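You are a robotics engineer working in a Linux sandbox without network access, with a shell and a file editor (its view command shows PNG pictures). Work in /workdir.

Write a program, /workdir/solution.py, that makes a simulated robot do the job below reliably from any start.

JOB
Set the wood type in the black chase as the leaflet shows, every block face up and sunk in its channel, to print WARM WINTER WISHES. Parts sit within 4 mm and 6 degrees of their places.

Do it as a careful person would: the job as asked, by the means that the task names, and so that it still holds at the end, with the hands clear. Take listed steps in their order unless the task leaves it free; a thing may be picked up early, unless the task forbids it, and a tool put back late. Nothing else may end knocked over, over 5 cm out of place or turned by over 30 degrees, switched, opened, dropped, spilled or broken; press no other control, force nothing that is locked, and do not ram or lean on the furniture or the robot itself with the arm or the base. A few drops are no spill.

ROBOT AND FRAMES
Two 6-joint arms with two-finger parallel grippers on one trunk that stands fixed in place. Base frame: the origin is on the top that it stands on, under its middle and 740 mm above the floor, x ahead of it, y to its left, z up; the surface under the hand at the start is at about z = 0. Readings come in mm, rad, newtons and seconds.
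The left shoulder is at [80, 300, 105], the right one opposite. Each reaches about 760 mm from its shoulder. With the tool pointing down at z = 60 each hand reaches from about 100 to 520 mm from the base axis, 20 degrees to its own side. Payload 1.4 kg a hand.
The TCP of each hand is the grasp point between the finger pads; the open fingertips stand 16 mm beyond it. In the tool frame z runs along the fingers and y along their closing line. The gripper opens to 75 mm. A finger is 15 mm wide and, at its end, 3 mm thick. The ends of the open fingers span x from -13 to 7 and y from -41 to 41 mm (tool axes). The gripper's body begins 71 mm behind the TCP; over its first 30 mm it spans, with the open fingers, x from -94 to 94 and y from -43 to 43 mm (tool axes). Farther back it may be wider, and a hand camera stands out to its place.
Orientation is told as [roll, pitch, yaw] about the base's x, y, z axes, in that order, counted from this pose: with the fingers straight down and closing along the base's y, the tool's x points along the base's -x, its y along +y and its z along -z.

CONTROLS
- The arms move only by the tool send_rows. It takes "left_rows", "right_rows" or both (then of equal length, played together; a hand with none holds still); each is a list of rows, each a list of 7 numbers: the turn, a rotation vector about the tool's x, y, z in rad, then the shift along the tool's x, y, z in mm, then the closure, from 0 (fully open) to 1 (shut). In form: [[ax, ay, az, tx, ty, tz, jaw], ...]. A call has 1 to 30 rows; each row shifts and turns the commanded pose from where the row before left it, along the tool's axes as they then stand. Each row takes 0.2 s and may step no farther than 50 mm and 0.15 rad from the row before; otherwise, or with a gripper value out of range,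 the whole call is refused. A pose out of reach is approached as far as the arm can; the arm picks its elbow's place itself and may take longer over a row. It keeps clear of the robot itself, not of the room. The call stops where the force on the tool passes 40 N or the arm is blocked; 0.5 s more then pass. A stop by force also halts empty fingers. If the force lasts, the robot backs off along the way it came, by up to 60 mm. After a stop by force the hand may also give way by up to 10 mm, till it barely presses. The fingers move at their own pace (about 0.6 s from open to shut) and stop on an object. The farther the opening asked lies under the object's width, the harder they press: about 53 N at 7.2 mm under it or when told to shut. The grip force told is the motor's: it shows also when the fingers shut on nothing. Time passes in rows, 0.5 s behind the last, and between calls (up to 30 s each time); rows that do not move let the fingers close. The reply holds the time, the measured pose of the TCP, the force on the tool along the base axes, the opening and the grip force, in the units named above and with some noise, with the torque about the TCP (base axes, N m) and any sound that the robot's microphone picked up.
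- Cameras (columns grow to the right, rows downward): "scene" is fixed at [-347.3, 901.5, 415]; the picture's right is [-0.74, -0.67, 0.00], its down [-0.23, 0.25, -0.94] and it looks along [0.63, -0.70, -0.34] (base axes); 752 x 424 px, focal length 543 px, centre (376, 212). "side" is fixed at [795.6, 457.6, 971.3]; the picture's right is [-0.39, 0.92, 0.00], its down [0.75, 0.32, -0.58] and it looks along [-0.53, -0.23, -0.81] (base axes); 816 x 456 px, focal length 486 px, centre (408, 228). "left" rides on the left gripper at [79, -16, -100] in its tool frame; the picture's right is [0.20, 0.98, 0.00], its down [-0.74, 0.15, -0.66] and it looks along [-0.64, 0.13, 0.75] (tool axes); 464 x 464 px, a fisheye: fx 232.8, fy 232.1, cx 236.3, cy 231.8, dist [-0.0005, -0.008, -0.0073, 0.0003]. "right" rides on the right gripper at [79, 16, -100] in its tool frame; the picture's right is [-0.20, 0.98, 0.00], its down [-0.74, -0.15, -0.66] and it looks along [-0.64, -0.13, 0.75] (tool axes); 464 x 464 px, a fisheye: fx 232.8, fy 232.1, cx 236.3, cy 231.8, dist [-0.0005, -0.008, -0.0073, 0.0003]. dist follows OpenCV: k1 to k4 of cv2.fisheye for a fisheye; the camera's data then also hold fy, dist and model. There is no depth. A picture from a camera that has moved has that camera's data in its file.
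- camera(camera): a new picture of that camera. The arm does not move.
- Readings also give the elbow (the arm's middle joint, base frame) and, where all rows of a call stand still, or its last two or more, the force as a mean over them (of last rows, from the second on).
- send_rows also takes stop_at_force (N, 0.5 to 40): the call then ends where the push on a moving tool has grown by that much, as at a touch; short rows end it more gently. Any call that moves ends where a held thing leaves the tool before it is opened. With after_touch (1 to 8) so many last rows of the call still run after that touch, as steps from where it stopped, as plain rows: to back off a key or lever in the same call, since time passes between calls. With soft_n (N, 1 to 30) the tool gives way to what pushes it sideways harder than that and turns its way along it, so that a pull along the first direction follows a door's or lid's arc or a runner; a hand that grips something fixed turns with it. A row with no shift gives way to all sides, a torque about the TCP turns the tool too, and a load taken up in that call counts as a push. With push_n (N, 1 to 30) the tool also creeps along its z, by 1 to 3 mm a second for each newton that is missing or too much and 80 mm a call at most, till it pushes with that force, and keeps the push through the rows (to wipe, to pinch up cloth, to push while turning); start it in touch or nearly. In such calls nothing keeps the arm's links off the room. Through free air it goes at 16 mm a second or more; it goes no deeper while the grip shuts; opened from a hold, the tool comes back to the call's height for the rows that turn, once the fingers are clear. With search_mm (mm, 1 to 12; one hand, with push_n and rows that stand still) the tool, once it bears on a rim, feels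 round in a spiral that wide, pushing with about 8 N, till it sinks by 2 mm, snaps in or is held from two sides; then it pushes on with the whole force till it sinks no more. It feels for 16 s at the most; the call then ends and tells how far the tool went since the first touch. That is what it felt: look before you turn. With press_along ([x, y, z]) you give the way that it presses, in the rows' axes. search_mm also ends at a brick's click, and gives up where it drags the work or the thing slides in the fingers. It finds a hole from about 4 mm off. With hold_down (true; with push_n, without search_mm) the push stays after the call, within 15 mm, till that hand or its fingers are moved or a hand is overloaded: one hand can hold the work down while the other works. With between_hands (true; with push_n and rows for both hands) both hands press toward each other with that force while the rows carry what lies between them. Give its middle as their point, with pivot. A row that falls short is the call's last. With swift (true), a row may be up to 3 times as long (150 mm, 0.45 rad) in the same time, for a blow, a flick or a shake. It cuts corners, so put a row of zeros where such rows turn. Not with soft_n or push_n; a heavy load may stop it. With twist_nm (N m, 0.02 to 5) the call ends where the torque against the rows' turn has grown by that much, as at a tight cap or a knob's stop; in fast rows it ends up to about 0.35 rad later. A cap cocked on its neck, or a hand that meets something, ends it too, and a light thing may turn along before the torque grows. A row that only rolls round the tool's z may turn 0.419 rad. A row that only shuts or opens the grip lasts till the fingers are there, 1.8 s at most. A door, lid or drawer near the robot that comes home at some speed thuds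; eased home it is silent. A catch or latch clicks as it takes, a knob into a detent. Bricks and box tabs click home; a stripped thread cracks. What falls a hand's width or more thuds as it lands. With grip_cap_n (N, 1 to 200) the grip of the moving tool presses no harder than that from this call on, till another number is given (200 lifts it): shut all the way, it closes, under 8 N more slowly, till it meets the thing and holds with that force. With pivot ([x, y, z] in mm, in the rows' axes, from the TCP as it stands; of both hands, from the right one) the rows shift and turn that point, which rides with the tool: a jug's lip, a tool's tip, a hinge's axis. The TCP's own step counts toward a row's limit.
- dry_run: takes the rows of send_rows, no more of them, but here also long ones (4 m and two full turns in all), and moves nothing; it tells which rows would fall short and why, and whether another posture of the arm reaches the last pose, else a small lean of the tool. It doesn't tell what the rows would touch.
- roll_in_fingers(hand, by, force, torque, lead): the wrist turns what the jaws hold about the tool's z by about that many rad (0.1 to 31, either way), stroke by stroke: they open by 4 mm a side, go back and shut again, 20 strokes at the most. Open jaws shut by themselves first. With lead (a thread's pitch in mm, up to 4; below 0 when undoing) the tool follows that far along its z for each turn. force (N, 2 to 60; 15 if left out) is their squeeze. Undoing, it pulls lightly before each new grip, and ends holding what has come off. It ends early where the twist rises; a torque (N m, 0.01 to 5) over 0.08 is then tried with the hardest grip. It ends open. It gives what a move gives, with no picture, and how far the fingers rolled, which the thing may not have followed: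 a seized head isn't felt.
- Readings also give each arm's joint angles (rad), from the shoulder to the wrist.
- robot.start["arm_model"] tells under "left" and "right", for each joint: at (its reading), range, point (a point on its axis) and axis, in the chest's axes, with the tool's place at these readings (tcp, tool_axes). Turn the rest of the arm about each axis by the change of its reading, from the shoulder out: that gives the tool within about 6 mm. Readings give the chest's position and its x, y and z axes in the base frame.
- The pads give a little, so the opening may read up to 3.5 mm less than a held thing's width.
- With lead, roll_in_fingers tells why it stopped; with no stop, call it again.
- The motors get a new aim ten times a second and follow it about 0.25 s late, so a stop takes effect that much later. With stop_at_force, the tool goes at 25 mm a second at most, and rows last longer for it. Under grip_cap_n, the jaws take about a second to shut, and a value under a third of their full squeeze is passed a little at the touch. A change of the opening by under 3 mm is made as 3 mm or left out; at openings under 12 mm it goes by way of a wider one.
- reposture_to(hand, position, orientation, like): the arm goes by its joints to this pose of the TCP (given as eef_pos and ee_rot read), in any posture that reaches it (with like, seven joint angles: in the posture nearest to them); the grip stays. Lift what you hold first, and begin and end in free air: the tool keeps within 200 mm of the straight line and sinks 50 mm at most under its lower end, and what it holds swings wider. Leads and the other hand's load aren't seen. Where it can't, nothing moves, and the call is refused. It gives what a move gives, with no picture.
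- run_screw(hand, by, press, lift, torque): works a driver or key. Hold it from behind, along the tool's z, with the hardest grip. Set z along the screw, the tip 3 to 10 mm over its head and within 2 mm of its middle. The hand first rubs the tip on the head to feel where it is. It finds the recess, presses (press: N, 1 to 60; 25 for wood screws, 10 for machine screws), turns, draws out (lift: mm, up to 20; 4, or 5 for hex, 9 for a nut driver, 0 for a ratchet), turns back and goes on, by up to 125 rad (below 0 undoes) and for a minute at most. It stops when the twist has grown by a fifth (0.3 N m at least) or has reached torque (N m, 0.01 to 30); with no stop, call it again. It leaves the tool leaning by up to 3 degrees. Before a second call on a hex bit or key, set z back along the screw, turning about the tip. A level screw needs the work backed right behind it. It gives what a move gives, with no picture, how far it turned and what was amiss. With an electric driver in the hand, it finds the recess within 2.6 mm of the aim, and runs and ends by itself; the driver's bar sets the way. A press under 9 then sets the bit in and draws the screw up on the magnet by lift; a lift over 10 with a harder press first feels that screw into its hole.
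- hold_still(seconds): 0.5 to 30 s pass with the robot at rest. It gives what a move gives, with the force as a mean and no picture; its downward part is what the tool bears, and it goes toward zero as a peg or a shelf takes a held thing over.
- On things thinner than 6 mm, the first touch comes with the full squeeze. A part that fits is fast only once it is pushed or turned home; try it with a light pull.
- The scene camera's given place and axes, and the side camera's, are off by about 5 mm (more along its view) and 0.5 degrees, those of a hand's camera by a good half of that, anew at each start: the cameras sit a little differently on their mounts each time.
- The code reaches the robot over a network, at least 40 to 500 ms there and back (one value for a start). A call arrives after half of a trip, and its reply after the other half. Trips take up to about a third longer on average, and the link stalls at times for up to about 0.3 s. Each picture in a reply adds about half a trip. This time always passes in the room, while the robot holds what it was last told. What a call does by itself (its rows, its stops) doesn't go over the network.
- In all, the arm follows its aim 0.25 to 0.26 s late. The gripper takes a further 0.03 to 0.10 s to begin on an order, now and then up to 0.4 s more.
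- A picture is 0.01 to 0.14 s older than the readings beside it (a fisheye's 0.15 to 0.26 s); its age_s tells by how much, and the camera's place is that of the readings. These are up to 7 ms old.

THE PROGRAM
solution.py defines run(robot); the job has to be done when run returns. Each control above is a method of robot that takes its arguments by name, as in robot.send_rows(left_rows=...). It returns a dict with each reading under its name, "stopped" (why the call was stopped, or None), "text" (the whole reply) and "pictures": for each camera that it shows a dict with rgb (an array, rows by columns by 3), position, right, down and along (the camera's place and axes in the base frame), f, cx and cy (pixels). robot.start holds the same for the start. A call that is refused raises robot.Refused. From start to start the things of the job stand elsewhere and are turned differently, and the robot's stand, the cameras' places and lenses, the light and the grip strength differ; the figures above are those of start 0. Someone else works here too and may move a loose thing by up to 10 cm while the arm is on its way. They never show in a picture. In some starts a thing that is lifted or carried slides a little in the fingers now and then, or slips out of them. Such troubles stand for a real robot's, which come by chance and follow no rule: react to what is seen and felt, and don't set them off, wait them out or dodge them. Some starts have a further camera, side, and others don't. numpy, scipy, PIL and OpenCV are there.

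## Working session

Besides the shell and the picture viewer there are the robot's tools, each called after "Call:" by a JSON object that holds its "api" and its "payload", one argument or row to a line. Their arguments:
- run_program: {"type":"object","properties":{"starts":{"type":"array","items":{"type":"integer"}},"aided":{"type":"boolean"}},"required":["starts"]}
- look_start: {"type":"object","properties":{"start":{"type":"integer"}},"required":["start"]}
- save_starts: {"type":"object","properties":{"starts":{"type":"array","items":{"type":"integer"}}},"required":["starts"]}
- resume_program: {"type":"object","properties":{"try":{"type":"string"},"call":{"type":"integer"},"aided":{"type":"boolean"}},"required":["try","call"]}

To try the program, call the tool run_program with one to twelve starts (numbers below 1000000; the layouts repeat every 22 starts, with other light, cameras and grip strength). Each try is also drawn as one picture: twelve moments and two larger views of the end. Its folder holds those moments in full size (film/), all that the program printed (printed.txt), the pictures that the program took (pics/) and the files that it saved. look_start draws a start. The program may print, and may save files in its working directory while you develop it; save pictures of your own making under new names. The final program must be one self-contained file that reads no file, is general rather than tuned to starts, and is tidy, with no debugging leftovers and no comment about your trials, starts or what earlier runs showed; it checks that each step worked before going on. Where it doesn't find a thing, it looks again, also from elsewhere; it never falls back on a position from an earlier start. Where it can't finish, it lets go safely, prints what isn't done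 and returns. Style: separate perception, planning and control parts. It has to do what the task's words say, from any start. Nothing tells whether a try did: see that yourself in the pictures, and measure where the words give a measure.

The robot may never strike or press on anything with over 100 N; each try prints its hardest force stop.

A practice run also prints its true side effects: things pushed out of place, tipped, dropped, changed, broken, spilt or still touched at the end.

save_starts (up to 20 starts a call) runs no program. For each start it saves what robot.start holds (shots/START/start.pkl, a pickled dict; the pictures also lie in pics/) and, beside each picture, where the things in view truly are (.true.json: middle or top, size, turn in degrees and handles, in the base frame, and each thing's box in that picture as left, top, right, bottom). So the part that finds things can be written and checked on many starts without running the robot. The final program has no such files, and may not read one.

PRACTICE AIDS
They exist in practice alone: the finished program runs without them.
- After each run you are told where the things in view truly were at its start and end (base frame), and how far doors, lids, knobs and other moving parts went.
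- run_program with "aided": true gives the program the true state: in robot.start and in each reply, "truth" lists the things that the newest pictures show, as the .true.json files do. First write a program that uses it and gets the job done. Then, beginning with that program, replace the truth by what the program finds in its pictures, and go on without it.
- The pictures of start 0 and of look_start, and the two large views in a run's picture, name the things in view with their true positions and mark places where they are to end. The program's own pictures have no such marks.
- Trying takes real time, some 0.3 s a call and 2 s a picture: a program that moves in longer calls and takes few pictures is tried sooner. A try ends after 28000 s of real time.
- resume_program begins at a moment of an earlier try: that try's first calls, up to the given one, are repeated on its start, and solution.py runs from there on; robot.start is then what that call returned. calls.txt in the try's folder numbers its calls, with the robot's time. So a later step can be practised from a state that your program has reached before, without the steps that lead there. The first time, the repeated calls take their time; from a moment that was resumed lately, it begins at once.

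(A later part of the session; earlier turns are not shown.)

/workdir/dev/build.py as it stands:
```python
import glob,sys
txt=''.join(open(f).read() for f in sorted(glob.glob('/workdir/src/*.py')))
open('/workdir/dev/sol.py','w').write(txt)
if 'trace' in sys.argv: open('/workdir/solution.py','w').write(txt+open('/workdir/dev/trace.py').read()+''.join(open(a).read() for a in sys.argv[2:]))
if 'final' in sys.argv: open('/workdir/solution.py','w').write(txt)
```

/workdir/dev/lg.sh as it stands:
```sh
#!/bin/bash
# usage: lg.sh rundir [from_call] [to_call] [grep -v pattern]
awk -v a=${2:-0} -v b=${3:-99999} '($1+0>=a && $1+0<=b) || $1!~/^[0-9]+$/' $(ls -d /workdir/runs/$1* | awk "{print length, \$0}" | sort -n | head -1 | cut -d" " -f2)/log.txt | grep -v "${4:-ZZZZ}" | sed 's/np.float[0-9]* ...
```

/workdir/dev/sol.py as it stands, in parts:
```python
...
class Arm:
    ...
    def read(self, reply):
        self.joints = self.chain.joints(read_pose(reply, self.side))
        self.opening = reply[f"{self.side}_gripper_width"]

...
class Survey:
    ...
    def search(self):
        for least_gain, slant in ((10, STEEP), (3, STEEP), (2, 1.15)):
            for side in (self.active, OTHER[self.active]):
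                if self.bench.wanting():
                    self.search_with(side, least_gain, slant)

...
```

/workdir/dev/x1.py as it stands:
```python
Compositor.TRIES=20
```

```bash
cd /workdir/dev; W=170 ./lg.sh 034_start89 665 690 "open\|sight" | sed -E 's/\[ *-?[0-9]+( +-?[0-9]+){5}\] F/F/'; cat > y6.py <<'EOF'
import glob,re,sys,collections
# attempts per slot: count the 'held' lines between a set-PLAN and its SET
C=collections.defaultdict(list)
for d in sorted(sum([glob.glob(f'/workdir/runs/{r}_start*') for r in sys.argv[1:]],[])):
    try: ls=open(d+'/log.txt').read().split('\n')
    except: continue
    n=collections.Counter(); cur=None
    for l in ls:
        m=re.search(r"PLAN (.*?) \('\w+', '(set|regrip)'",l)
        if m: cur=(m[1],m[2]=='set')
        if 'SETBACK' in l and cur: cur=(cur[0],False)
        if ' held ' in l and cur and cur[1]: n[cur[0]]+=1
        m=re.search(r" SET (.*?) \(",l)
        if m and cur and m[1]==cur[0] and n[m[1]]: C[m[1]].append((n.pop(m[1]),d.split('/')[-1]))
for k,v in C.items():
    a=[x for x,_ in v]; print(f"{k:14s} n={len(a)} first={sum(x==1 for x in a)} more:",' '.join(f"{x}@{r[1:3]}_{r.split('start')[1]}" for x,r in v if x>1))
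EOF
python3 y6.py 025 026 027 034
```

```text
 666 882.4 mv l 4 [326. 193. 65.] err [-1.7 0.3 -1.8] F [0.7, 0.2, -2.8] w 33.0 T
 668 884.2 mv l 4 [331. 197. 65.] err [-0.6 2.1 -1.4] F [0.1, -1.3, -1.4] w 33.0 
 669 884.2 held R True (0.0 0.0 -0.2 | -0.0 -0.5 -0.2) nominal (-0.2 0.6 -0.1 | -0.0 -0.9 0.4)
 669 884.2 chase ((0.0), (0.26), '(1.3 1.4 0.2 | -0.1 0.1 0.3)')
 671 885.8 mv l 3 [331. 205. 56.] err [-1.9 1.4 -3.4] F [1.5, 0.5, 0.9] w 33.0 
 673 887.6 mv l 1 [333. 204. 60.] err [-0.6 0.5 -0.9] F [1.9, 0.0, -0.8] w 33.0 T
 674 888.9 mv l 3 [332. 206. 45.] err [-0.4 2.4 -1.5] F [-0.1, -1.1, 1.9] w 33.0 T
 675 893.1 mv l 17 [332. 194. 33.] err [-0.1 4.1 -0.9] F [-4.4, 1.3, -0.8] w 33.0 T
 676 894.1 mv l 1 [333. 197. 33.] err [ 0.5 0.8 -0.8] F [3.2, -3.0, 1.2] w 33.0 T
 678 896.8 mv l 5 [331. 200. 54.] err [-0.4 1.7 -1.7] F [-0.1, 0.0, -2.6] w 46.0 T
 680 898.0 chase ((0.19), (0.31), '(-0.6 0.2 -0.1 | -0.1 0.1 0.1)')
 680 898.0 SET R of WINTER (-4.2 -0.0 0.0 | 0.0 0.0 -0.0)
 680 898.0 JUSTIFY
 682 900.2 mv l 5 [333. 142. 56.] err [ 0.1 2.1 -0.5] F [-2.5, 2.9, -0.8] w 75.0 
 683 900.2 chase ((0.07), (0.47), '(-1.4 -1.5 -0.5 | -0.1 0.1 -0.3)')
 686 902.8 mv l 2 [331. 139. 51.] err [-0.1 1.2 -0.4] F [-0.7, 0.2, 0.8] w 51.9 
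 687 904.4 mv l 4 [331. 139. 32.] err [-0.6 1.1 -1. ] F [0.6, 0.0, 3.6] w 51.9 T
 689 907.5 mv l 5 [331. 142. 32.] err [-0.7 -1.7 0.2] F [-2.8, 2.4, 0.7] w 32.8 T
far border     n=33 first=28 more: 2@25_44 4@25_50 2@25_52 2@27_75 4@34_94
near border    n=33 first=28 more: 4@25_44 4@26_41 4@27_41 4@27_59 2@34_89
* of *WARM*    n=64 first=61 more: 2@26_71 2@26_77 5@34_88
W of *WARM*    n=32 first=32 more: 
A of *WARM*    n=32 first=27 more: 2@25_46 2@26_57 2@26_75 2@27_59 2@27_75
R of *WARM*    n=32 first=30 more: 2@26_60 2@26_75
M of *WARM*    n=32 first=32 more: 
W of WINTER    n=32 first=30 more: 2@25_29 2@27_75
I of WINTER    n=32 first=31 more: 2@25_36
N of WINTER    n=32 first=28 more: 2@25_44 2@25_52 2@26_69 2@27_69
T of WINTER    n=32 first=26 more: 2@25_44 2@25_50 2@26_69 2@27_59 2@27_75 2@34_94
E of WINTER    n=32 first=31 more: 2@27_59
R of WINTER    n=31 first=25 more: 2@25_44 2@25_45 2@25_50 2@27_59 2@34_88 5@34_89
W of WISHES    n=31 first=31 more: 
I of WISHES    n=30 first=26 more: 2@25_44 2@25_50 2@26_60 3@34_95
S of WISHES    n=59 first=47 more: 2@25_29 2@25_44 2@25_50 2@26_60 2@26_71 2@27_59 2@27_59 2@27_61 2@34_88 2@34_93 2@34_95 4@34_95
H of WISHES    n=30 first=27 more: 2@25_50 2@27_59 2@34_88
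E of WISHES    n=30 first=26 more: 2@25_44 2@25_50 2@27_59 2@34_88
```

```bash
cd /workdir/dev; python3 build.py trace x1.py; python3 p1.py 0 1 2 2>&1 | tail -4 | cut -c1-200
```

```text
0 220 [[206.0, 355.0], [206.0, -355.0]] =l =r *l Wl Arl Rl Ml{-1} *l Wl Il Nrl Tl El Rl Wll Il7l s h e s 9
1 108 [[206.0, 355.0], [206.0, -355.0]] =rl =l *r Wl Arl Rl Ml *rl Wl Il Nll Trl El Rl Wr Il{-3} s h e s 11
2 -82 [[256.0, 300.0], [206.0, -355.0]] =r =l *r Wr Ar Rlr Mlr *r Wlr Ir Nr Tr El Rl7l Wrr Ir s h e s 8
rss 214
```

Call:
{"api": "run_program", "payload": {
  "starts": [110,96,97,98,99,100,101,102],
  "aided": true
}}

```text
start 110: the program ran to its end; ended at 1231 s after 880 calls; force stops 0; side effects: none; picture: runs/035_start110/film.png
truly, at the start (base frame, mm): diamond border block middle [473.0, 450.0, 12.0], turned 95.0 degrees; diamond border block middle [554.0, -57.0, 12.0], turned -165.0 degrees; star block middle [79.0, 70.0, 12.0], turned 171.0 degrees; letter w block middle [216.0, -87.0, 12.0], turned 107.0 degrees; letter a block middle [159.0, -198.0, 12.0], turned 152.0 degrees; letter r block middle [353.0, 381.0, 12.0], turned -140.0 degrees; letter m block middle [155.0, 391.0, 12.0], turned 106.0 degrees; star block middle [301.0, 32.0, 12.0], turned 167.0 degrees; letter w block middle [437.0, 632.0, 12.0], turned 71.0 degrees; letter i block middle [156.0, 11.0, 12.0], turned 41.0 degrees; letter n block middle [404.0, -95.0, 12.0], turned -114.0 degrees; letter t block middle [134.0, -107.0, 12.0], turned 67.0 degrees; letter e block middle [262.0, 366.0, 12.0], turned -81.0 degrees; letter r block middle [299.0, 481.0, 12.0], turned 14.0 degrees; letter w block middle [188.0, 458.0, 12.0], turned 35.0 degrees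; letter i block middle [269.0, 635.0, 12.0], turned 7.0 degrees
truly, at the end (base frame, mm): diamond border block middle [437.0, 219.0, 15.0], turned -90.0 degrees; diamond border block middle [233.0, 219.0, 15.0], turned -90.0 degrees; star block middle [391.0, 305.0, 15.0], turned -90.0 degrees; letter w block middle [335.0, 151.0, 15.0], turned -90.0 degrees; letter a block middle [391.0, 205.0, 15.0], turned -90.0 degrees; letter r block middle [391.0, 238.0, 15.0], turned -90.0 degrees; letter m block middle [390.0, 273.0, 15.0], turned -90.0 degrees; star block middle [391.0, 135.0, 15.0], turned 90.0 degrees; letter w block middle [279.0, 158.0, 15.0], turned -90.0 degrees; letter i block middle [335.0, 181.0, 15.0], turned 90.0 degrees; letter n block middle [335.0, 206.0, 15.0], turned -90.0 degrees; letter t block middle [336.0, 241.0, 15.0], turned -90.0 degrees; letter e block middle [335.0, 268.0, 15.0], turned -90.0 degrees; letter r block middle [336.0, 296.0, 15.0], turned -90.0 degrees; letter w block middle [390.0, 168.0, 15.0], turned -90.0 degrees; letter i block middle [279.0, 188.0, 15.0], turned -90.0 degrees
near border: the block is not in the fingers; trying again
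The form is set.

start 96: the program ran to its end; ended at 1492 s after 976 calls; force stops 0; side effects: none; picture: runs/035_start96/film.png
truly, at the start (base frame, mm): diamond border block middle [446.0, 99.0, 12.0], turned -85.0 degrees; diamond border block middle [497.0, -523.0, 12.0], turned -162.0 degrees; star block middle [166.0, -271.0, 12.0], turned -49.0 degrees; letter w block middle [82.0, -421.0, 12.0], turned -170.0 degrees; letter a block middle [199.0, -457.0, 12.0], turned 156.0 degrees; letter r block middle [266.0, -11.0, 12.0], turned -15.0 degrees; letter m block middle [532.0, 95.0, 12.0], turned 29.0 degrees; star block middle [269.0, -598.0, 12.0], turned -51.0 degrees; letter w block middle [331.0, 48.0, 12.0], turned -114.0 degrees; letter i block middle [201.0, -346.0, 12.0], turned -26.0 degrees; letter n block middle [312.0, -460.0, 12.0], turned 32.0 degrees; letter t block middle [429.0, -432.0, 12.0], turned 163.0 degrees; letter e block middle [213.0, 59.0, 12.0], turned 15.0 degrees; letter r block middle [262.0, 165.0, 12.0], turned 116.0 degrees; letter w block middle [81.0, -163.0, 12.0], turned 116.0 degrees; letter i block middle [82.0, -106.0, 12.0], turned -104.0 degrees
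truly, at the end (base frame, mm): diamond border block middle [232.0, -181.0, 15.0], turned -90.0 degrees; diamond border block middle [436.0, -179.0, 15.0], turned -90.0 degrees; star block middle [391.0, -95.0, 15.0], turned 90.0 degrees; letter w block middle [336.0, -249.0, 15.0], turned -90.0 degrees; letter a block middle [390.0, -195.0, 15.0], turned -90.0 degrees; letter r block middle [390.0, -162.0, 15.0], turned -90.0 degrees; letter m block middle [391.0, -127.0, 15.0], turned -90.0 degrees; star block middle [390.0, -265.0, 15.0], turned -90.0 degrees; letter w block middle [390.0, -232.0, 15.0], turned -90.0 degrees; letter i block middle [279.0, -212.0, 15.0], turned -90.0 degrees; letter n block middle [335.0, -194.0, 15.0], turned -90.0 degrees; letter t block middle [334.0, -159.0, 15.0], turned -90.0 degrees; letter e block middle [280.0, -136.0, 15.0], turned -90.0 degrees; letter r block middle [334.0, -104.0, 15.0], turned -90.0 degrees; letter w block middle [279.0, -242.0, 15.0], turned -90.0 degrees; letter i block middle [335.0, -219.0, 15.0], turned -90.0 degrees
far border: the block is not in the fingers; trying again
* of *WARM*: no free way leads there; trying again
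W of WINTER: no free way leads there; trying again
W of WISHES: the left arm would come too near the robot itself; trying again
W of WISHES: the block is not in the fingers; trying again
W of WISHES: the fingers did not get down beside the block; trying again
The form is set.

start 97: the program ran to its end; ended at 1541 s after 971 calls; force stops 0; side effects: none; picture: runs/035_start97/film.png
truly, at the start (base frame, mm): diamond border block middle [399.0, 46.0, 12.0], turned 101.0 degrees; diamond border block middle [436.0, -498.0, 12.0], turned -87.0 degrees; star block middle [385.0, -392.0, 12.0], turned -135.0 degrees; letter w block middle [228.0, -649.0, 12.0], turned 103.0 degrees; letter a block middle [221.0, -444.0, 12.0], turned -54.0 degrees; letter r block middle [535.0, 121.0, 12.0], turned 78.0 degrees; letter m block middle [147.0, -95.0, 12.0], turned 160.0 degrees; star block middle [237.0, -386.0, 12.0], turned -121.0 degrees; letter w block middle [432.0, 214.0, 12.0], turned -152.0 degrees; letter i block middle [114.0, -504.0, 12.0], turned -178.0 degrees; letter n block middle [300.0, -548.0, 12.0], turned -132.0 degrees; letter t block middle [374.0, -588.0, 12.0], turned -39.0 degrees; letter e block middle [349.0, 193.0, 12.0], turned 126.0 degrees; letter r block middle [262.0, 17.0, 12.0], turned -1.0 degrees; letter w block middle [108.0, -21.0, 12.0], turned 125.0 degrees; letter i block middle [548.0, 69.0, 12.0], turned 98.0 degrees
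truly, at the end (base frame, mm): diamond border block middle [233.0, -181.0, 15.0], turned 90.0 degrees; diamond border block middle [437.0, -181.0, 15.0], turned 90.0 degrees; star block middle [391.0, -265.0, 15.0], turned 90.0 degrees; letter w block middle [391.0, -232.0, 15.0], turned -90.0 degrees; letter a block middle [391.0, -195.0, 15.0], turned -90.0 degrees; letter r block middle [336.0, -104.0, 15.0], turned -90.0 degrees; letter m block middle [391.0, -127.0, 15.0], turned -90.0 degrees; star block middle [391.0, -95.0, 15.0], turned 90.0 degrees; letter w block middle [280.0, -242.0, 15.0], turned -90.0 degrees; letter i block middle [336.0, -219.0, 15.0], turned -90.0 degrees; letter n block middle [335.0, -194.0, 15.0], turned -90.0 degrees; letter t block middle [336.0, -159.0, 15.0], turned -90.0 degrees; letter e block middle [336.0, -132.0, 15.0], turned -90.0 degrees; letter r block middle [391.0, -162.0, 15.0], turned -90.0 degrees; letter w block middle [335.0, -249.0, 15.0], turned -90.0 degrees; letter i block middle [280.0, -212.0, 15.0], turned -90.0 degrees
W of WINTER: the right arm would come too near the robot itself; trying again
W of WINTER: no free way leads there; trying again
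H of WISHES: no free way leads there; trying again
While clearing the hand: no free way leads there
While clearing the hand: no free way leads there
While clearing the hand: no free way leads there
While clearing the hand: no free way leads there
H of WISHES: no free way leads there; trying again
H of WISHES: no free way leads there; trying again
The form is set.

start 98: the program ran to its end; ended at 1283 s after 883 calls; force stops 0; side effects: none; picture: runs/035_start98/film.png
truly, at the start (base frame, mm): diamond border block middle [452.0, 372.0, 12.0], turned 74.0 degrees; diamond border block middle [431.0, -282.0, 12.0], turned -95.0 degrees; star block middle [275.0, -149.0, 12.0], turned -99.0 degrees; letter w block middle [201.0, -303.0, 12.0], turned 38.0 degrees; letter a block middle [521.0, -266.0, 12.0], turned -47.0 degrees; letter r block middle [338.0, 289.0, 12.0], turned 136.0 degrees; letter m block middle [57.0, 114.0, 12.0], turned 62.0 degrees; star block middle [335.0, -271.0, 12.0], turned -82.0 degrees; letter w block middle [548.0, 319.0, 12.0], turned -113.0 degrees; letter i block middle [275.0, -268.0, 12.0], turned -114.0 degrees; letter n block middle [434.0, -444.0, 12.0], turned -23.0 degrees; letter t block middle [83.0, -10.0, 12.0], turned 180.0 degrees; letter e block middle [132.0, 187.0, 12.0], turned -90.0 degrees; letter r block middle [181.0, 402.0, 12.0], turned -116.0 degrees; letter w block middle [322.0, 193.0, 12.0], turned 139.0 degrees; letter i block middle [346.0, 422.0, 12.0], turned 153.0 degrees
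truly, at the end (base frame, mm): diamond border block middle [437.0, 19.0, 15.0], turned -90.0 degrees; diamond border block middle [233.0, 20.0, 15.0], turned 90.0 degrees; star block middle [390.0, -65.0, 15.0], turned -90.0 degrees; letter w block middle [390.0, -32.0, 15.0], turned -90.0 degrees; letter a block middle [390.0, 5.0, 15.0], turned -90.0 degrees; letter r block middle [390.0, 38.0, 15.0], turned -90.0 degrees; letter m block middle [390.0, 73.0, 15.0], turned -90.0 degrees; star block middle [390.0, 105.0, 15.0], turned 90.0 degrees; letter w block middle [280.0, -42.0, 15.0], turned -90.0 degrees; letter i block middle [334.0, -19.0, 15.0], turned -90.0 degrees; letter n block middle [335.0, 6.0, 15.0], turned -90.0 degrees; letter t block middle [334.0, 40.0, 15.0], turned -90.0 degrees; letter e block middle [279.0, 64.0, 15.0], turned -90.0 degrees; letter r block middle [335.0, 96.0, 15.0], turned -90.0 degrees; letter w block middle [335.0, -49.0, 15.0], turned -90.0 degrees; letter i block middle [279.0, -12.0, 15.0], turned 90.0 degrees
The form is set.

start 99: the program ran to its end; ended at 994 s after 758 calls; force stops 0; side effects: none; picture: runs/035_start99/film.png
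truly, at the start (base frame, mm): diamond border block middle [446.0, 237.0, 12.0], turned 120.0 degrees; diamond border block middle [476.0, -486.0, 12.0], turned 148.0 degrees; star block middle [288.0, -309.0, 12.0], turned 8.0 degrees; letter w block middle [346.0, -358.0, 12.0], turned 72.0 degrees; letter a block middle [157.0, -175.0, 12.0], turned -78.0 degrees; letter r block middle [36.0, 80.0, 12.0], turned -14.0 degrees; letter m block middle [269.0, 251.0, 12.0], turned -86.0 degrees; star block middle [475.0, -387.0, 12.0], turned -176.0 degrees; letter w block middle [341.0, 154.0, 12.0], turned -100.0 degrees; letter i block middle [119.0, -414.0, 12.0], turned 114.0 degrees; letter n block middle [260.0, -536.0, 12.0], turned 163.0 degrees; letter t block middle [250.0, -366.0, 12.0], turned -16.0 degrees; letter e block middle [151.0, 89.0, 12.0], turned 34.0 degrees; letter r block middle [85.0, 19.0, 12.0], turned 97.0 degrees; letter w block middle [86.0, -95.0, 12.0], turned 95.0 degrees; letter i block middle [206.0, 96.0, 12.0], turned 58.0 degrees
truly, at the end (base frame, mm): diamond border block middle [233.0, -80.0, 15.0], turned 90.0 degrees; diamond border block middle [437.0, -80.0, 15.0], turned -90.0 degrees; star block middle [390.0, -165.0, 15.0], turned 90.0 degrees; letter w block middle [390.0, -132.0, 15.0], turned -90.0 degrees; letter a block middle [391.0, -95.0, 15.0], turned -90.0 degrees; letter r block middle [335.0, -4.0, 15.0], turned -90.0 degrees; letter m block middle [390.0, -27.0, 15.0], turned -90.0 degrees; star block middle [391.0, 5.0, 15.0], turned -90.0 degrees; letter w block middle [279.0, -142.0, 15.0], turned -90.0 degrees; letter i block middle [279.0, -112.0, 15.0], turned -90.0 degrees; letter n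 block middle [335.0, -94.0, 15.0], turned -90.0 degrees; letter t block middle [336.0, -59.0, 15.0], turned -90.0 degrees; letter e block middle [335.0, -32.0, 15.0], turned -90.0 degrees; letter r block middle [391.0, -62.0, 15.0], turned -90.0 degrees; letter w block middle [335.0, -149.0, 15.0], turned -90.0 degrees; letter i block middle [336.0, -119.0, 15.0], turned 90.0 degrees
The form is set.

start 100: the program ran to its end; ended at 1165 s after 782 calls; force stops 0; side effects: none; picture: runs/035_start100/film.png
truly, at the start (base frame, mm): diamond border block middle [438.0, 278.0, 12.0], turned -90.0 degrees; diamond border block middle [523.0, -298.0, 12.0], turned 139.0 degrees; star block middle [444.0, -405.0, 12.0], turned -120.0 degrees; letter w block middle [297.0, -332.0, 12.0], turned 1.0 degrees; letter a block middle [229.0, -202.0, 12.0], turned -134.0 degrees; letter r block middle [609.0, 291.0, 12.0], turned 86.0 degrees; letter m block middle [169.0, 40.0, 12.0], turned -86.0 degrees; star block middle [100.0, -68.0, 12.0], turned 110.0 degrees; letter w block middle [372.0, 424.0, 12.0], turned 36.0 degrees; letter i block middle [356.0, -176.0, 12.0], turned 134.0 degrees; letter n block middle [105.0, 9.0, 12.0], turned 76.0 degrees; letter t block middle [167.0, -88.0, 12.0], turned -97.0 degrees; letter e block middle [320.0, 171.0, 12.0], turned 79.0 degrees; letter r block middle [155.0, 225.0, 12.0], turned 133.0 degrees; letter w block middle [217.0, 334.0, 12.0], turned 98.0 degrees; letter i block middle [220.0, 178.0, 12.0], turned 24.0 degrees
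truly, at the end (base frame, mm): diamond border block middle [437.0, 19.0, 15.0], turned 90.0 degrees; diamond border block middle [233.0, 19.0, 15.0], turned -90.0 degrees; star block middle [390.0, -65.0, 15.0], turned 90.0 degrees; letter w block middle [280.0, -42.0, 15.0], turned -90.0 degrees; letter a block middle [390.0, 5.0, 15.0], turned -90.0 degrees; letter r block middle [334.0, 96.0, 15.0], turned -90.0 degrees; letter m block middle [391.0, 73.0, 15.0], turned -90.0 degrees; star block middle [391.0, 105.0, 15.0], turned 90.0 degrees; letter w block middle [335.0, -49.0, 15.0], turned -90.0 degrees; letter i block middle [279.0, -12.0, 15.0], turned -90.0 degrees; letter n block middle [335.0, 6.0, 15.0], turned -90.0 degrees; letter t block middle [334.0, 41.0, 15.0], turned -90.0 degrees; letter e block middle [335.0, 68.0, 15.0], turned -90.0 degrees; letter r block middle [390.0, 38.0, 15.0], turned -90.0 degrees; letter w block middle [390.0, -32.0, 15.0], turned -90.0 degrees; letter i block middle [335.0, -19.0, 15.0], turned -90.0 degrees
The form is set.

start 101: the program ran to its end; ended at 1844 s after 1046 calls; force stops 0; side effects: none; picture: runs/035_start101/film.png
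truly, at the start (base frame, mm): diamond border block middle [386.0, 114.0, 12.0], turned -2.0 degrees; diamond border block middle [355.0, -476.0, 12.0], turned 17.0 degrees; star block middle [152.0, -351.0, 12.0], turned 21.0 degrees; letter w block middle [423.0, -376.0, 12.0], turned -4.0 degrees; letter a block middle [262.0, -547.0, 12.0], turned -82.0 degrees; letter r block middle [292.0, 177.0, 12.0], turned -83.0 degrees; letter m block middle [123.0, 25.0, 12.0], turned 42.0 degrees; star block middle [310.0, -295.0, 12.0], turned -63.0 degrees; letter w block middle [374.0, 309.0, 12.0], turned 111.0 degrees; letter i block middle [281.0, -225.0, 12.0], turned 89.0 degrees; letter n block middle [117.0, -135.0, 12.0], turned -43.0 degrees; letter t block middle [482.0, -369.0, 12.0], turned 163.0 degrees; letter e block middle [131.0, -64.0, 12.0], turned 27.0 degrees; letter r block middle [144.0, 281.0, 12.0], turned -23.0 degrees; letter w block middle [89.0, 150.0, 12.0], turned -132.0 degrees; letter i block middle [466.0, 73.0, 12.0], turned 70.0 degrees
truly, at the end (base frame, mm): diamond border block middle [233.0, -81.0, 15.0], turned -90.0 degrees; diamond border block middle [437.0, -81.0, 15.0], turned -90.0 degrees; star block middle [390.0, 5.0, 15.0], turned -90.0 degrees; letter w block middle [391.0, -132.0, 15.0], turned -90.0 degrees; letter a block middle [391.0, -95.0, 15.0], turned -90.0 degrees; letter r block middle [391.0, -62.0, 15.0], turned -90.0 degrees; letter m block middle [391.0, -27.0, 15.0], turned -90.0 degrees; star block middle [390.0, -165.0, 15.0], turned 90.0 degrees; letter w block middle [280.0, -142.0, 15.0], turned -90.0 degrees; letter i block middle [335.0, -119.0, 15.0], turned 90.0 degrees; letter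 n block middle [335.0, -94.0, 15.0], turned -90.0 degrees; letter t block middle [334.0, -59.0, 15.0], turned -90.0 degrees; letter e block middle [280.0, -36.0, 15.0], turned -90.0 degrees; letter r block middle [335.0, -4.0, 15.0], turned -90.0 degrees; letter w block middle [335.0, -149.0, 15.0], turned -90.0 degrees; letter i block middle [279.0, -112.0, 15.0], turned 90.0 degrees
The form is set.

start 102: the program ran to its end; ended at 1272 s after 823 calls; force stops 0; side effects: none; picture: runs/035_start102/film.png
truly, at the start (base frame, mm): diamond border block middle [419.0, 464.0, 12.0], turned -93.0 degrees; diamond border block middle [515.0, -97.0, 12.0], turned -51.0 degrees; star block middle [250.0, -135.0, 12.0], turned 70.0 degrees; letter w block middle [447.0, 41.0, 12.0], turned -140.0 degrees; letter a block middle [343.0, -199.0, 12.0], turned -171.0 degrees; letter r block middle [340.0, 544.0, 12.0], turned 143.0 degrees; letter m block middle [65.0, 478.0, 12.0], turned 136.0 degrees; star block middle [417.0, -198.0, 12.0], turned 17.0 degrees; letter w block middle [279.0, 409.0, 12.0], turned -28.0 degrees; letter i block middle [137.0, -112.0, 12.0], turned 77.0 degrees; letter n block middle [222.0, -62.0, 12.0], turned -12.0 degrees; letter t block middle [222.0, 59.0, 12.0], turned 77.0 degrees; letter e block middle [184.0, 488.0, 12.0], turned 23.0 degrees; letter r block middle [146.0, 294.0, 12.0], turned -114.0 degrees; letter w block middle [135.0, 683.0, 12.0], turned -32.0 degrees; letter i block middle [516.0, 618.0, 12.0], turned 148.0 degrees
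truly, at the end (base frame, mm): diamond border block middle [437.0, 219.0, 15.0], turned -90.0 degrees; diamond border block middle [233.0, 221.0, 15.0], turned 90.0 degrees; star block middle [391.0, 135.0, 15.0], turned 90.0 degrees; letter w block middle [279.0, 158.0, 15.0], turned -90.0 degrees; letter a block middle [390.0, 205.0, 15.0], turned -90.0 degrees; letter r block middle [390.0, 238.0, 15.0], turned -90.0 degrees; letter m block middle [391.0, 273.0, 15.0], turned -90.0 degrees; star block middle [390.0, 305.0, 15.0], turned -90.0 degrees; letter w block middle [390.0, 168.0, 15.0], turned -90.0 degrees; letter i block middle [335.0, 181.0, 15.0], turned 90.0 degrees; letter n block middle [335.0, 206.0, 15.0], turned -90.0 degrees; letter t block middle [335.0, 240.0, 15.0], turned -90.0 degrees; letter e block middle [335.0, 268.0, 15.0], turned -90.0 degrees; letter r block middle [335.0, 296.0, 15.0], turned -90.0 degrees; letter w block middle [335.0, 151.0, 15.0], turned -90.0 degrees; letter i block middle [280.0, 188.0, 15.0], turned -90.0 degrees
The form is set.
```

```bash
cd /workdir/dev; for s in 96 97 110; do echo == $s; grep -n "SETBACK\|DRY\|END" ../runs/035_start$s/log.txt | cut -c1-210; done
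```

```text
== 96
108:  74  140.4 SETBACK <run_path>.Setback: the block is not in the fingers
387: 340  555.8 DRY right hand would fall short: row 22 (row 22: the arm would meet the robot's body; short by 4.0 mm and 0.035 rad; no clear posture reaches the last pose from here; it does with the tool turne
388: 341  555.8 DRY right hand would fall short: row 22 (row 22: the arm would meet the robot's body; short by 4.0 mm and 0.035 rad; no clear posture reaches the last pose from here; it does with the tool turne
389: 342  555.8 DRY right hand would fall short: row 22 (row 22: the arm would meet the robot's body; short by 4.0 mm and 0.035 rad; no clear posture reaches the last pose from here; it does with the tool turne
390: 343  555.8 DRY right hand would fall short: row 22 (row 22: the arm would meet the robot's body; short by 4.0 mm and 0.035 rad; no clear posture reaches the last pose from here; it does with the tool turne
391: 343  555.8 SETBACK <run_path>.Blocked: no free way leads there
454: 403  635.7 DRY right hand would fall short: row 11, 12 (row 11: the arm would meet the robot's body; short by 6.0 mm and 0.017 rad; no clear posture reaches the last pose from here; it does with the tool t
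455: 404  635.7 DRY right hand would fall short: row 11, 12 (row 11: the arm would meet the robot's body; short by 6.0 mm and 0.017 rad; no clear posture reaches the last pose from here; it does with the tool t
456: 405  635.7 DRY right hand would fall short: row 11, 12 (row 11: the arm would meet the robot's body; short by 6.0 mm and 0.017 rad; no clear posture reaches the last pose from here; it does with the tool t
457: 406  635.7 DRY right hand would fall short: row 11, 12 (row 11: the arm would meet the robot's body; short by 6.0 mm and 0.017 rad; no clear posture reaches the last pose from here; it does with the tool t
458: 406  635.7 SETBACK <run_path>.Blocked: no free way leads there
698: 640  972.6 DRY left hand would fall short: row 2, 3 (row 2: the arm would meet the robot's body; short by 5.0 mm and 0.0 rad; no clear posture reaches the last pose from here; it does with the tool turned 
699: 640  972.6 SETBACK <run_path>.Blocked: the left arm would come too near the robot itself
713: 654 1004.0 SETBACK <run_path>.Setback: the block is not in the fingers
732: 678 1032.0 SETBACK <run_path>.Setback: the fingers did not get down beside the block
1101: 976 1491.5 END cpu 186 pics 121 rss 290
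== 97
367: 333  521.6 DRY right hand would fall short: row 2, 3 (row 2: the arm would meet the robot's body; short by 4.0 mm and 0.0 rad; no clear posture reaches the last pose from here; it does with the tool turned
368: 333  521.6 SETBACK <run_path>.Blocked: the right arm would come too near the robot itself
374: 337  526.4 DRY right hand would fall short: row 4, 5 (row 4: the arm would meet the robot's body; short by 4.0 mm and 0.017 rad; no clear posture reaches the last pose from here; it does with the tool turn
375: 338  526.4 DRY right hand would fall short: row 4, 5 (row 4: the arm would meet the robot's body; short by 4.0 mm and 0.017 rad; no clear posture reaches the last pose from here; it does with the tool turn
376: 339  526.4 DRY right hand would fall short: row 4, 5 (row 4: the arm would meet the robot's body; short by 4.0 mm and 0.017 rad; no clear posture reaches the last pose from here; it does with the tool turn
377: 340  526.4 DRY right hand would fall short: row 4, 5 (row 4: the arm would meet the robot's body; short by 4.0 mm and 0.017 rad; no clear posture reaches the last pose from here; it does with the tool turn
378: 340  526.4 SETBACK <run_path>.Blocked: no free way leads there
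800: 758 1190.4 SETBACK <run_path>.Blocked: no free way leads there
823: 775 1215.0 SETBACK <run_path>.Blocked: no free way leads there
864: 804 1303.3 SETBACK <run_path>.Blocked: no free way leads there
1100: 971 1541.0 END cpu 166 pics 115 rss 289
== 110
163: 130  216.5 SETBACK <run_path>.Setback: the block is not in the fingers
968: 880 1230.5 END cpu 65 pics 111 rss 313
```

```bash
cd /workdir/src; cat j_control.py
```

```text
# ======================================================================================
# Control
# ======================================================================================

class Setback(Exception):
    """Something did not go as planned; another try may do it."""


class Blocked(Setback):
    """A move was not begun, as its way is not free."""


class Jammed(Setback):
    """Something is in the way in a channel."""


FINGERS_DOWN = np.diag([-1.0, 1.0, -1.0])  # the tool's axes when its orientation reads zero


def read_pose(reply, side):
    pose = shift(*reply[f"{side}_eef_pos"])
    pose[:3, :3] = Rotation.from_euler("xyz", reply[f"{side}_ee_rot"]).as_matrix() @ FINGERS_DOWN
    return pose


class Lead:
    """How far each joint's command has to lie ahead of its reading, for sag and friction; learnt from the moves."""

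    FRICTION = np.array([3.5, 13, 8, 9, 8, 7]) * 1e-3
    SCATTER = 0.003

    def __init__(self, chain):
        self.chain = chain
        self.information = np.tile(np.diag(1 / np.square([0.006, 0.01, 0.003, 0.002])), (6, 1, 1))
        self.evidence = self.information[:, 2] * self.FRICTION[:, None]

    def terms(self, joints, pulling):
        twists = self.chain.twists(joints)
        lever = (twists[:3].T + np.cross(twists[3:].T, self.chain.tool(joints)[:3, 3]))[:, Z] / 300
        return np.stack([np.ones(6), lever, pulling, pulling * lever], 1)

    def needed(self, joints, pulling):
        weights = np.linalg.solve(self.information, self.evidence[..., None])[..., 0]
        return (weights * self.terms(joints, pulling)).sum(1)

    def learn(self, command, joints, pulling, moved):
        terms = self.terms(joints, pulling) * moved[:, None] / self.SCATTER
        self.information += terms[:, :, None] * terms[:, None]
        self.evidence += terms * (command - joints)[:, None] / self.SCATTER


class Arm:
    """One arm with its gripper and camera. Joint angles are those that the arm reads, poses are true ones."""

    ROW_SHIFT, ROW_TURN, ROWS_A_CALL = 48.0, 0.145, 30
    LEAST_MOVE = 0.0015  # of a joint
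    GREATEST_MISS = (0.02, 0.045, 0.045, 0.045, 0.045, 0.03)  # that sag and friction account for

    def __init__(self, robot, side):
        self.robot, self.side = robot, side
        self.model = ArmModel(side, robot.start["pictures"][side], read_pose(robot.start, side))
        self.chain = self.model.chain
        self.lead = Lead(self.chain)
        self.closure = 0.0
        self.barred = []  # poses, as read, that the robot has refused
        self.read(robot.start)
        self.command, self.pulling = self.joints.copy(), np.zeros(6)

    def read(self, reply):
        self.joints = self.chain.joints(read_pose(reply, self.side))
        self.opening = reply[f"{self.side}_gripper_width"]

    @property
    def tool(self):
        return self.model.tool(self.joints)

    def look(self):
        return self.model.view(self.robot.camera(camera=self.side)["pictures"][self.side], self.opening)

    def anchor(self):
        """Rows are steps from the pose last commanded: make sure which that is. Only in free air."""
        pose = self.chain.tool(self.command)
        angles = Rotation.from_matrix(pose[:3, :3] @ FINGERS_DOWN).as_euler("xyz")
        try:
            self.read(self.robot.reposture_to(hand=self.side, position=pose[:3, 3].tolist(), orientation=angles.tolist()))
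        except self.robot.Refused:
            self.guess_command()

    def guess_command(self):
        self.pulling = np.zeros(6)
        self.command = self.joints + self.lead.needed(self.joints, self.pulling)

    def rows(self, poses):
        return [[*np.roll(to_step(inv(a) @ b), 3).tolist(), self.closure] for a, b in zip(poses, poses[1:])]

    def still(self, count):
        return [[0.0] * 6 + [self.closure]] * count

    def rehearse(self, poses):
        """Ask the robot whether it would go through these commanded poses."""
        poses = poses[np.unique(np.linspace(0, len(poses) - 1, self.ROWS_A_CALL + 1).round().astype(int))]
        try:
            verdict = self.robot.dry_run(**{f"{self.side}_rows": self.rows(poses)})["text"]
        except self.robot.Refused as refusal:
            raise Blocked("the way is too long") from refusal
        short = re.findall(r"\d+", verdict.split("(")[0]) if "fall short" in verdict else []
        if short and (int(short[0]) > 1 or int(short[-1]) == len(poses) - 1):
            self.barred += [poses[int(row)] for row in short]
            raise Blocked(f"the {self.side} arm would come too near the robot itself")

    def send(self, rows):
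        for first in range(0, len(rows), self.ROWS_A_CALL):
            reply = self.robot.send_rows(**{f"{self.side}_rows": rows[first:first + self.ROWS_A_CALL]})
            self.read(reply)
            if reply["stopped"] or "out of reach" in reply["text"]:
                self.guess_command()
                raise Setback(f"the {self.side} arm stopped short: {reply['stopped'] or 'out of reach'}")

    def follow(self, path, rest=1, touches=False):
        """Lead the joints through these angles, a row or more for each, and rest; whether they got about there."""
        command, pulling, reached, travelled = self.command, self.pulling, self.joints, np.zeros(6)
        poses = [self.chain.tool(command)]
        for joints in path:
            moves = np.abs(joints - reached) > self.LEAST_MOVE
            before, pulling = pulling, np.where(moves, np.sign(joints - reached), pulling)
            travelled = travelled * (pulling == before) + moves * np.abs(joints - reached)
            ahead = np.clip(joints + self.lead.needed(joints, pulling), Chain.LOW + 0.003, Chain.HIGH - 0.003)
            command, reached = np.where(moves, ahead, command), np.where(moves, joints, reached)
            first, last = poses[-1], self.chain.tool(command)
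            step = to_step(inv(first) @ last)
            count = int(max(norm(step[:3]) / self.ROW_SHIFT, norm(step[3:]) / self.ROW_TURN)) + 1
            poses += [blend(first, last, part) for part in np.linspace(0, 1, count + 1)[1:]]
        if not touches:
            self.rehearse(np.array(poses))
        self.command, self.pulling = command, pulling
        self.send(self.rows(poses) + self.still(rest))
        arrived = (np.abs(self.joints - path[-1]) < self.GREATEST_MISS).all()
        if arrived and not touches:
            self.lead.learn(command, self.joints, pulling, travelled > 0.015)
        return arrived

    def travel(self, path):
        """Go along a finely spaced way through free air at a brisk pace, easing in and out."""
        tools = self.chain.tool(path)
        turns = Rotation.from_matrix(tools[:, :3, :3])
        effort = np.maximum(norm(np.diff(tools[:, :3, 3], axis=0), axis=1) / 40,
                            (turns[:-1].inv() * turns[1:]).magnitude() / 0.125)
        effort = np.r_[0, np.cumsum(effort + 1e-9)]
        count = int(effort[-1]) + 1
        marks = np.unique(np.r_[0.35, np.arange(1, count + 1), count - 0.45, count - 0.12]) * effort[-1] / count
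        if not self.follow(np.stack([np.interp(marks, effort, angles) for angles in path.T], 1), rest=2):
            self.anchor()

    def move(self, tools, **how):
        self.follow(self.model.joints(np.array(tools), nearest=True), **how)

    def glide(self, tool, step=9.0, **how):
        """Go straight to a pose."""
        start = self.tool
        count = int(norm((tool - start)[:3, 3]) / step) + 1
        self.move([blend(start, tool, part) for part in np.r_[np.arange(1, count), count - 0.3, count] / count], **how)

    def miss(self, tool, tolerance):
        """How far the tool is off a pose, as a vector; if that is much, once it has stopped creeping."""
        for _ in range(4):
            before = self.tool
            if norm((before - tool)[:3, 3]) > tolerance:
                self.send(self.still(1))
            if norm((self.tool - before)[:3, 3]) < 1:
                break
        return (self.tool - tool)[:3, 3]

    def settle(self, tool, tolerance, tries=3, free=False):
        """Correct what is left of a move, more boldly in free air; gives the miss that remains."""
        goal = aim = self.model.joints(tool, nearest=True)
        for _ in range(tries):
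            if norm(self.miss(tool, tolerance)) <= tolerance:
                break
            reach = 0.06 if free else 0.02
            aim = aim + 0.4 * np.clip(goal - self.joints, -reach, reach)
            self.follow([aim], touches=True)
            tolerance += 0.4
        return (self.tool - tool)[:3, 3]

    def set_opening(self, opening):
        closure = float(np.clip(1 - opening / FULL_OPENING, 0, 1))
        if closure != self.closure:
            self.closure = closure
            self.send(self.still(2))
```

```bash
cd /workdir/dev; cat > lq.sh <<'EOF'
#!/bin/bash
# like lg.sh, without the joint errors
W=${W:-200} ./lg.sh "$1" "$2" "$3" "${4:-open\|sight\|chase}" | sed -E 's/\[ *-?[0-9]+( +-?[0-9]+){5}\] F/F/'
EOF
chmod +x lq.sh; ./lq.sh 035_start97 744 830 | grep -v "DRY" | head -70
```

```text
 746 1177.9 mv r 30 [39. 92. 57.] err [2.2 0.5 1.4] F [-0.4, -3.2, -0.5] w 74.8 
 747 1177.9 PLAN H of WISHES ('right', 'set', (4.3), '(36.2 90.6 12.1 | 0.0 0.0 30.2)', '->', '(279.2 -168.3 15.2 | 0.0 0.0 -90.8)', 'grip', '(1.0 0.0 15.0 | 180.0 0.0 180.0)')
 749 1181.3 mv r 4 [39. 93. 57.] err [2.2 1.6 0.7] F [0.3, 2.6, 0.1] w 74.8 
 753 1185.0 mv r 3 [39. 93. 48.] err [1.5 1.3 2.1] F [-0.3, -0.2, 2.5] w 51.9 
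 755 1187.0 mv r 4 [38. 91. 28.] err [ 1. -0.2 1.2] F [0.8, 0.2, 1.2] w 51.9 
 758 1190.4 mv r 6 [41. 91. 65.] err [ 2.5 -0.6 -2.5] F [-1.3, -5.5, -3.8] w 32.9 
 758 1190.4 SETBACK <run_path>.Blocked: no free way leads there
 759 1192.1 mv r 2 [41. 91. 67.] err [-0. -0.2 -1.1] F [-0.2, -0.1, -3.0] w 32.9 T
 760 1193.1 anchor right [ 0. 20. 8. -7. -6. -4.]
 761 1195.0 mv r 2 [39. 91. 68.] err [0.1 0.3 0.3] F [-0.1, -1.2, -1.9] w 32.9 T
 762 1195.9 anchor right [ -0. 18. 11. -10. -6. -4.]
 763 1197.8 mv r 2 [39. 91. 69.] err [-0.2 0. 0.2] F [-0.7, 0.2, -2.5] w 32.9 T
 764 1198.8 anchor right [ 0. 17. 11. -10. -6. -3.]
 765 1200.7 mv r 2 [39. 91. 69.] err [-0. 0.1 0.2] F [0.3, 0.0, -1.7] w 32.9 T
 766 1201.6 anchor right [ 0. 18. 9. -9. -6. -3.]
 767 1203.5 mv r 2 [39. 91. 69.] err [ 0.2 0.3 -0. ] F [0.1, 1.2, -2.3] w 32.9 T
 768 1204.4 anchor right [ -0. 16. 10. -11. -6. -4.]
 769 1206.5 mv r 6 [38. 92. 29.] err [-1.5 0.5 0.9] F [0.2, 0.3, 1.7] w 32.9 T
 771 1209.6 mv r 5 [39. 90. 57.] err [ 1.3 -1.3 0.8] F [-0.6, -0.3, -2.2] w 45.9 T
 772 1211.3 LOSE H (36.4 90.8 12.6 | 0.4 -0.0 30.5)
 772 1211.3 SEARCH AGAIN
 772 1211.3 HUNT [31. 80. 22.] missing H
 774 1215.0 mv r 11 [ 85. 42. 101.] err [-0.1 -2.9 -0.7] F [0.8, 2.4, -0.6] w 74.8 
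 775 1215.0 study =*SRS=WA*TINEWRIMWEH missing doubt 309
 775 1215.0 PLAN H of WISHES ('right', 'set', (5.0), '(38.7 89.4 11.5 | 0.0 0.0 29.9)', '->', '(279.2 -168.3 15.2 | 0.0 0.0 -90.8)', 'grip', '(2.6 0.0 15.0 | 180.0 -8.6 180.0)')
 775 1215.0 SETBACK <run_path>.Blocked: no free way leads there
 776 1222.5 mv r 2 [ 85. 42. 102.] err [ 0.3 -0.1 0.3] F [0.4, 1.8, -0.5] w 74.8 T
 777 1223.5 anchor right [ 0. 15. -4. -5. 10. -10.]
 777 1223.5 PLAN H of WISHES ('right', 'regrip', (5.1), '(38.7 89.4 11.5 | 0.0 0.0 29.9)', '->', '(344.4 -365.2 11.5 | 0.0 0.0 -150.0)', 'grip', '(0.0 -0.7 15.9 | 180.0 8.6 -90.0)')
 779 1231.1 mv r 25 [39. 87. 57.] err [-0.1 -2.3 0.3] F [1.1, -5.2, -1.0] w 74.8 
 780 1231.1 PLAN H of WISHES ('right', 'set', (3.6), '(35.2 91.5 11.5 | 0.0 0.0 -149.3)', '->', '(279.2 -168.3 15.2 | 0.0 0.0 -90.8)', 'grip', '(-1.0 0.0 15.0 | 180.0 0.0 0.0)')
 783 1242.7 mv r 40 [36. 91. 57.] err [-0.3 -0.7 1. ] F [0.2, -4.3, -1.6] w 74.8 
 784 1242.7 PLAN H of WISHES ('right', 'regrip', (5.0), '(36.1 90.1 11.6 | 0.0 0.0 30.6)', '->', '(344.4 -365.2 11.5 | 0.0 0.0 -120.0)', 'grip', '(0.0 -0.7 15.9 | 180.0 8.6 -90.0)')
 787 1255.0 mv r 41 [37. 90. 60.] err [0.8 0.6 3.1] F [1.0, -4.8, -1.0] w 74.8 
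 788 1255.0 PLAN H of WISHES ('right', 'set', (3.7), '(34.8 91.4 11.7 | 0.0 0.0 -149.5)', '->', '(279.2 -168.3 15.2 | 0.0 0.0 -90.8)', 'grip', '(-1.0 0.0 15.0 | 180.0 0.0 0.0)')
 791 1266.6 mv r 40 [36. 92. 57.] err [0.3 0.3 1.1] F [0.9, -4.2, -1.5] w 74.8 
 792 1266.6 PLAN H of WISHES ('right', 'regrip', (5.0), '(35.8 89.9 11.8 | 0.0 0.0 30.3)', '->', '(344.4 -365.2 11.5 | 0.0 0.0 -120.0)', 'grip', '(0.0 -0.7 15.9 | 180.0 8.6 -90.0)')
 795 1279.0 mv r 41 [36. 91. 58.] err [0.2 1.2 1.3] F [1.3, -5.5, -0.4] w 74.8 
 796 1279.0 PLAN H of WISHES ('right', 'set', (3.7), '(34.9 91.2 11.7 | 0.0 0.0 -149.4)', '->', '(279.2 -168.3 15.2 | 0.0 0.0 -90.8)', 'grip', '(-1.0 0.0 15.0 | 180.0 0.0 0.0)')
 799 1291.6 mv r 45 [35. 91. 58.] err [-0.3 -1.2 1.7] F [0.9, -5.2, -1.8] w 74.8 
 800 1291.6 PLAN H of WISHES ('right', 'regrip', (5.0), '(36.1 90.3 11.5 | 0.0 0.0 30.4)', '->', '(344.4 -365.2 11.5 | 0.0 0.0 -120.0)', 'grip', '(0.0 -0.7 15.9 | 180.0 8.6 -90.0)')
 803 1303.3 mv r 38 [34. 90. 60.] err [-2. 0.6 2.6] F [1.1, -4.6, -0.5] w 74.8 
 804 1303.3 PLAN H of WISHES ('right', 'set', (3.7), '(35.2 90.5 12.6 | 0.0 0.0 -149.6)', '->', '(279.2 -168.3 15.2 | 0.0 0.0 -90.8)', 'grip', '(-1.0 0.0 15.0 | 180.0 0.0 0.0)')
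 804 1303.3 SETBACK <run_path>.Blocked: no free way leads there
 805 1306.5 mv r 6 [34. 90. 99.] err [-0.3 -0.1 2.3] F [0.9, -1.2, -2.2] w 74.8 T
 806 1307.5 anchor right [ 1. 14. 7. -8. -8. 4.]
 806 1307.5 PLAN H of WISHES ('right', 'regrip', (4.9), '(35.2 90.5 12.6 | 0.0 0.0 -149.6)', '->', '(344.4 -365.2 11.5 | 0.0 0.0 120.0)', 'grip', '(0.0 0.7 15.9 | 180.0 8.6 90.0)')
 808 1310.6 mv r 5 [34. 88. 58.] err [-1.3 -2.3 1.3] F [0.0, 0.9, 1.8] w 74.8 
 812 1314.4 mv r 3 [37. 87. 47.] err [-1. -1. 1.4] F [-1.3, -0.1, 2.0] w 48.9 
 814 1316.3 mv r 4 [37. 90. 27.] err [-0.1 -0.9 -0. ] F [-1.0, -1.7, 1.7] w 48.9 
 817 1319.9 mv r 6 [38. 89. 65.] err [ 0.5 -1.1 -1.3] F [-1.8, -3.3, -3.6] w 29.7 
 819 1325.4 mv r 20 [ 341. -366. 66.] err [-2.6 0.4 -0.2] F [-3.7, 2.3, -2.2] w 29.7 
 820 1325.4 held H True (-0.4 0.3 0.1 | 0.1 -0.0 0.4) nominal (-0.4 -0.6 0.9 | 0.1 -0.0 0.4)
 822 1328.8 mv r 6 [ 342. -366. 29.] err [-0.8 -0.5 -0.7] F [0.1, 0.6, 2.6] w 29.7 
 823 1330.1 mv r 2 [ 342. -366. 26.] err [-1.3 -0.4 0.5] F [1.6, -0.1, 3.7] w 29.7 T
 825 1333.6 mv r 5 [ 338. -367. 56.] err [-1.4 0.4 -0.8] F [0.0, -0.4, -2.2] w 42.8 T
 826 1335.0 PLAN H of WISHES ('right', 'set', (1.2), '(343.0 -365.6 11.5 | 0.0 0.0 119.8)', '->', '(279.2 -168.3 15.2 | 0.0 0.0 -90.8)', 'grip', '(0.7 0.0 15.9 | 180.0 8.6 0.0)')
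 828 1339.5 mv r 16 [ 341. -363. 56.] err [-1.3 1.5 -0.9] F [-3.1, 1.2, -1.4] w 74.7 
 829 1339.5 PLAN H of WISHES ('right', 'set', (3.8), '(342.4 -367.6 11.8 | 0.0 0.0 -60.4)', '->', '(279.2 -168.3 15.2 | 0.0 0.0 -90.8)', 'grip', '(1.0 0.0 15.0 | 180.0 0.0 180.0)')
```

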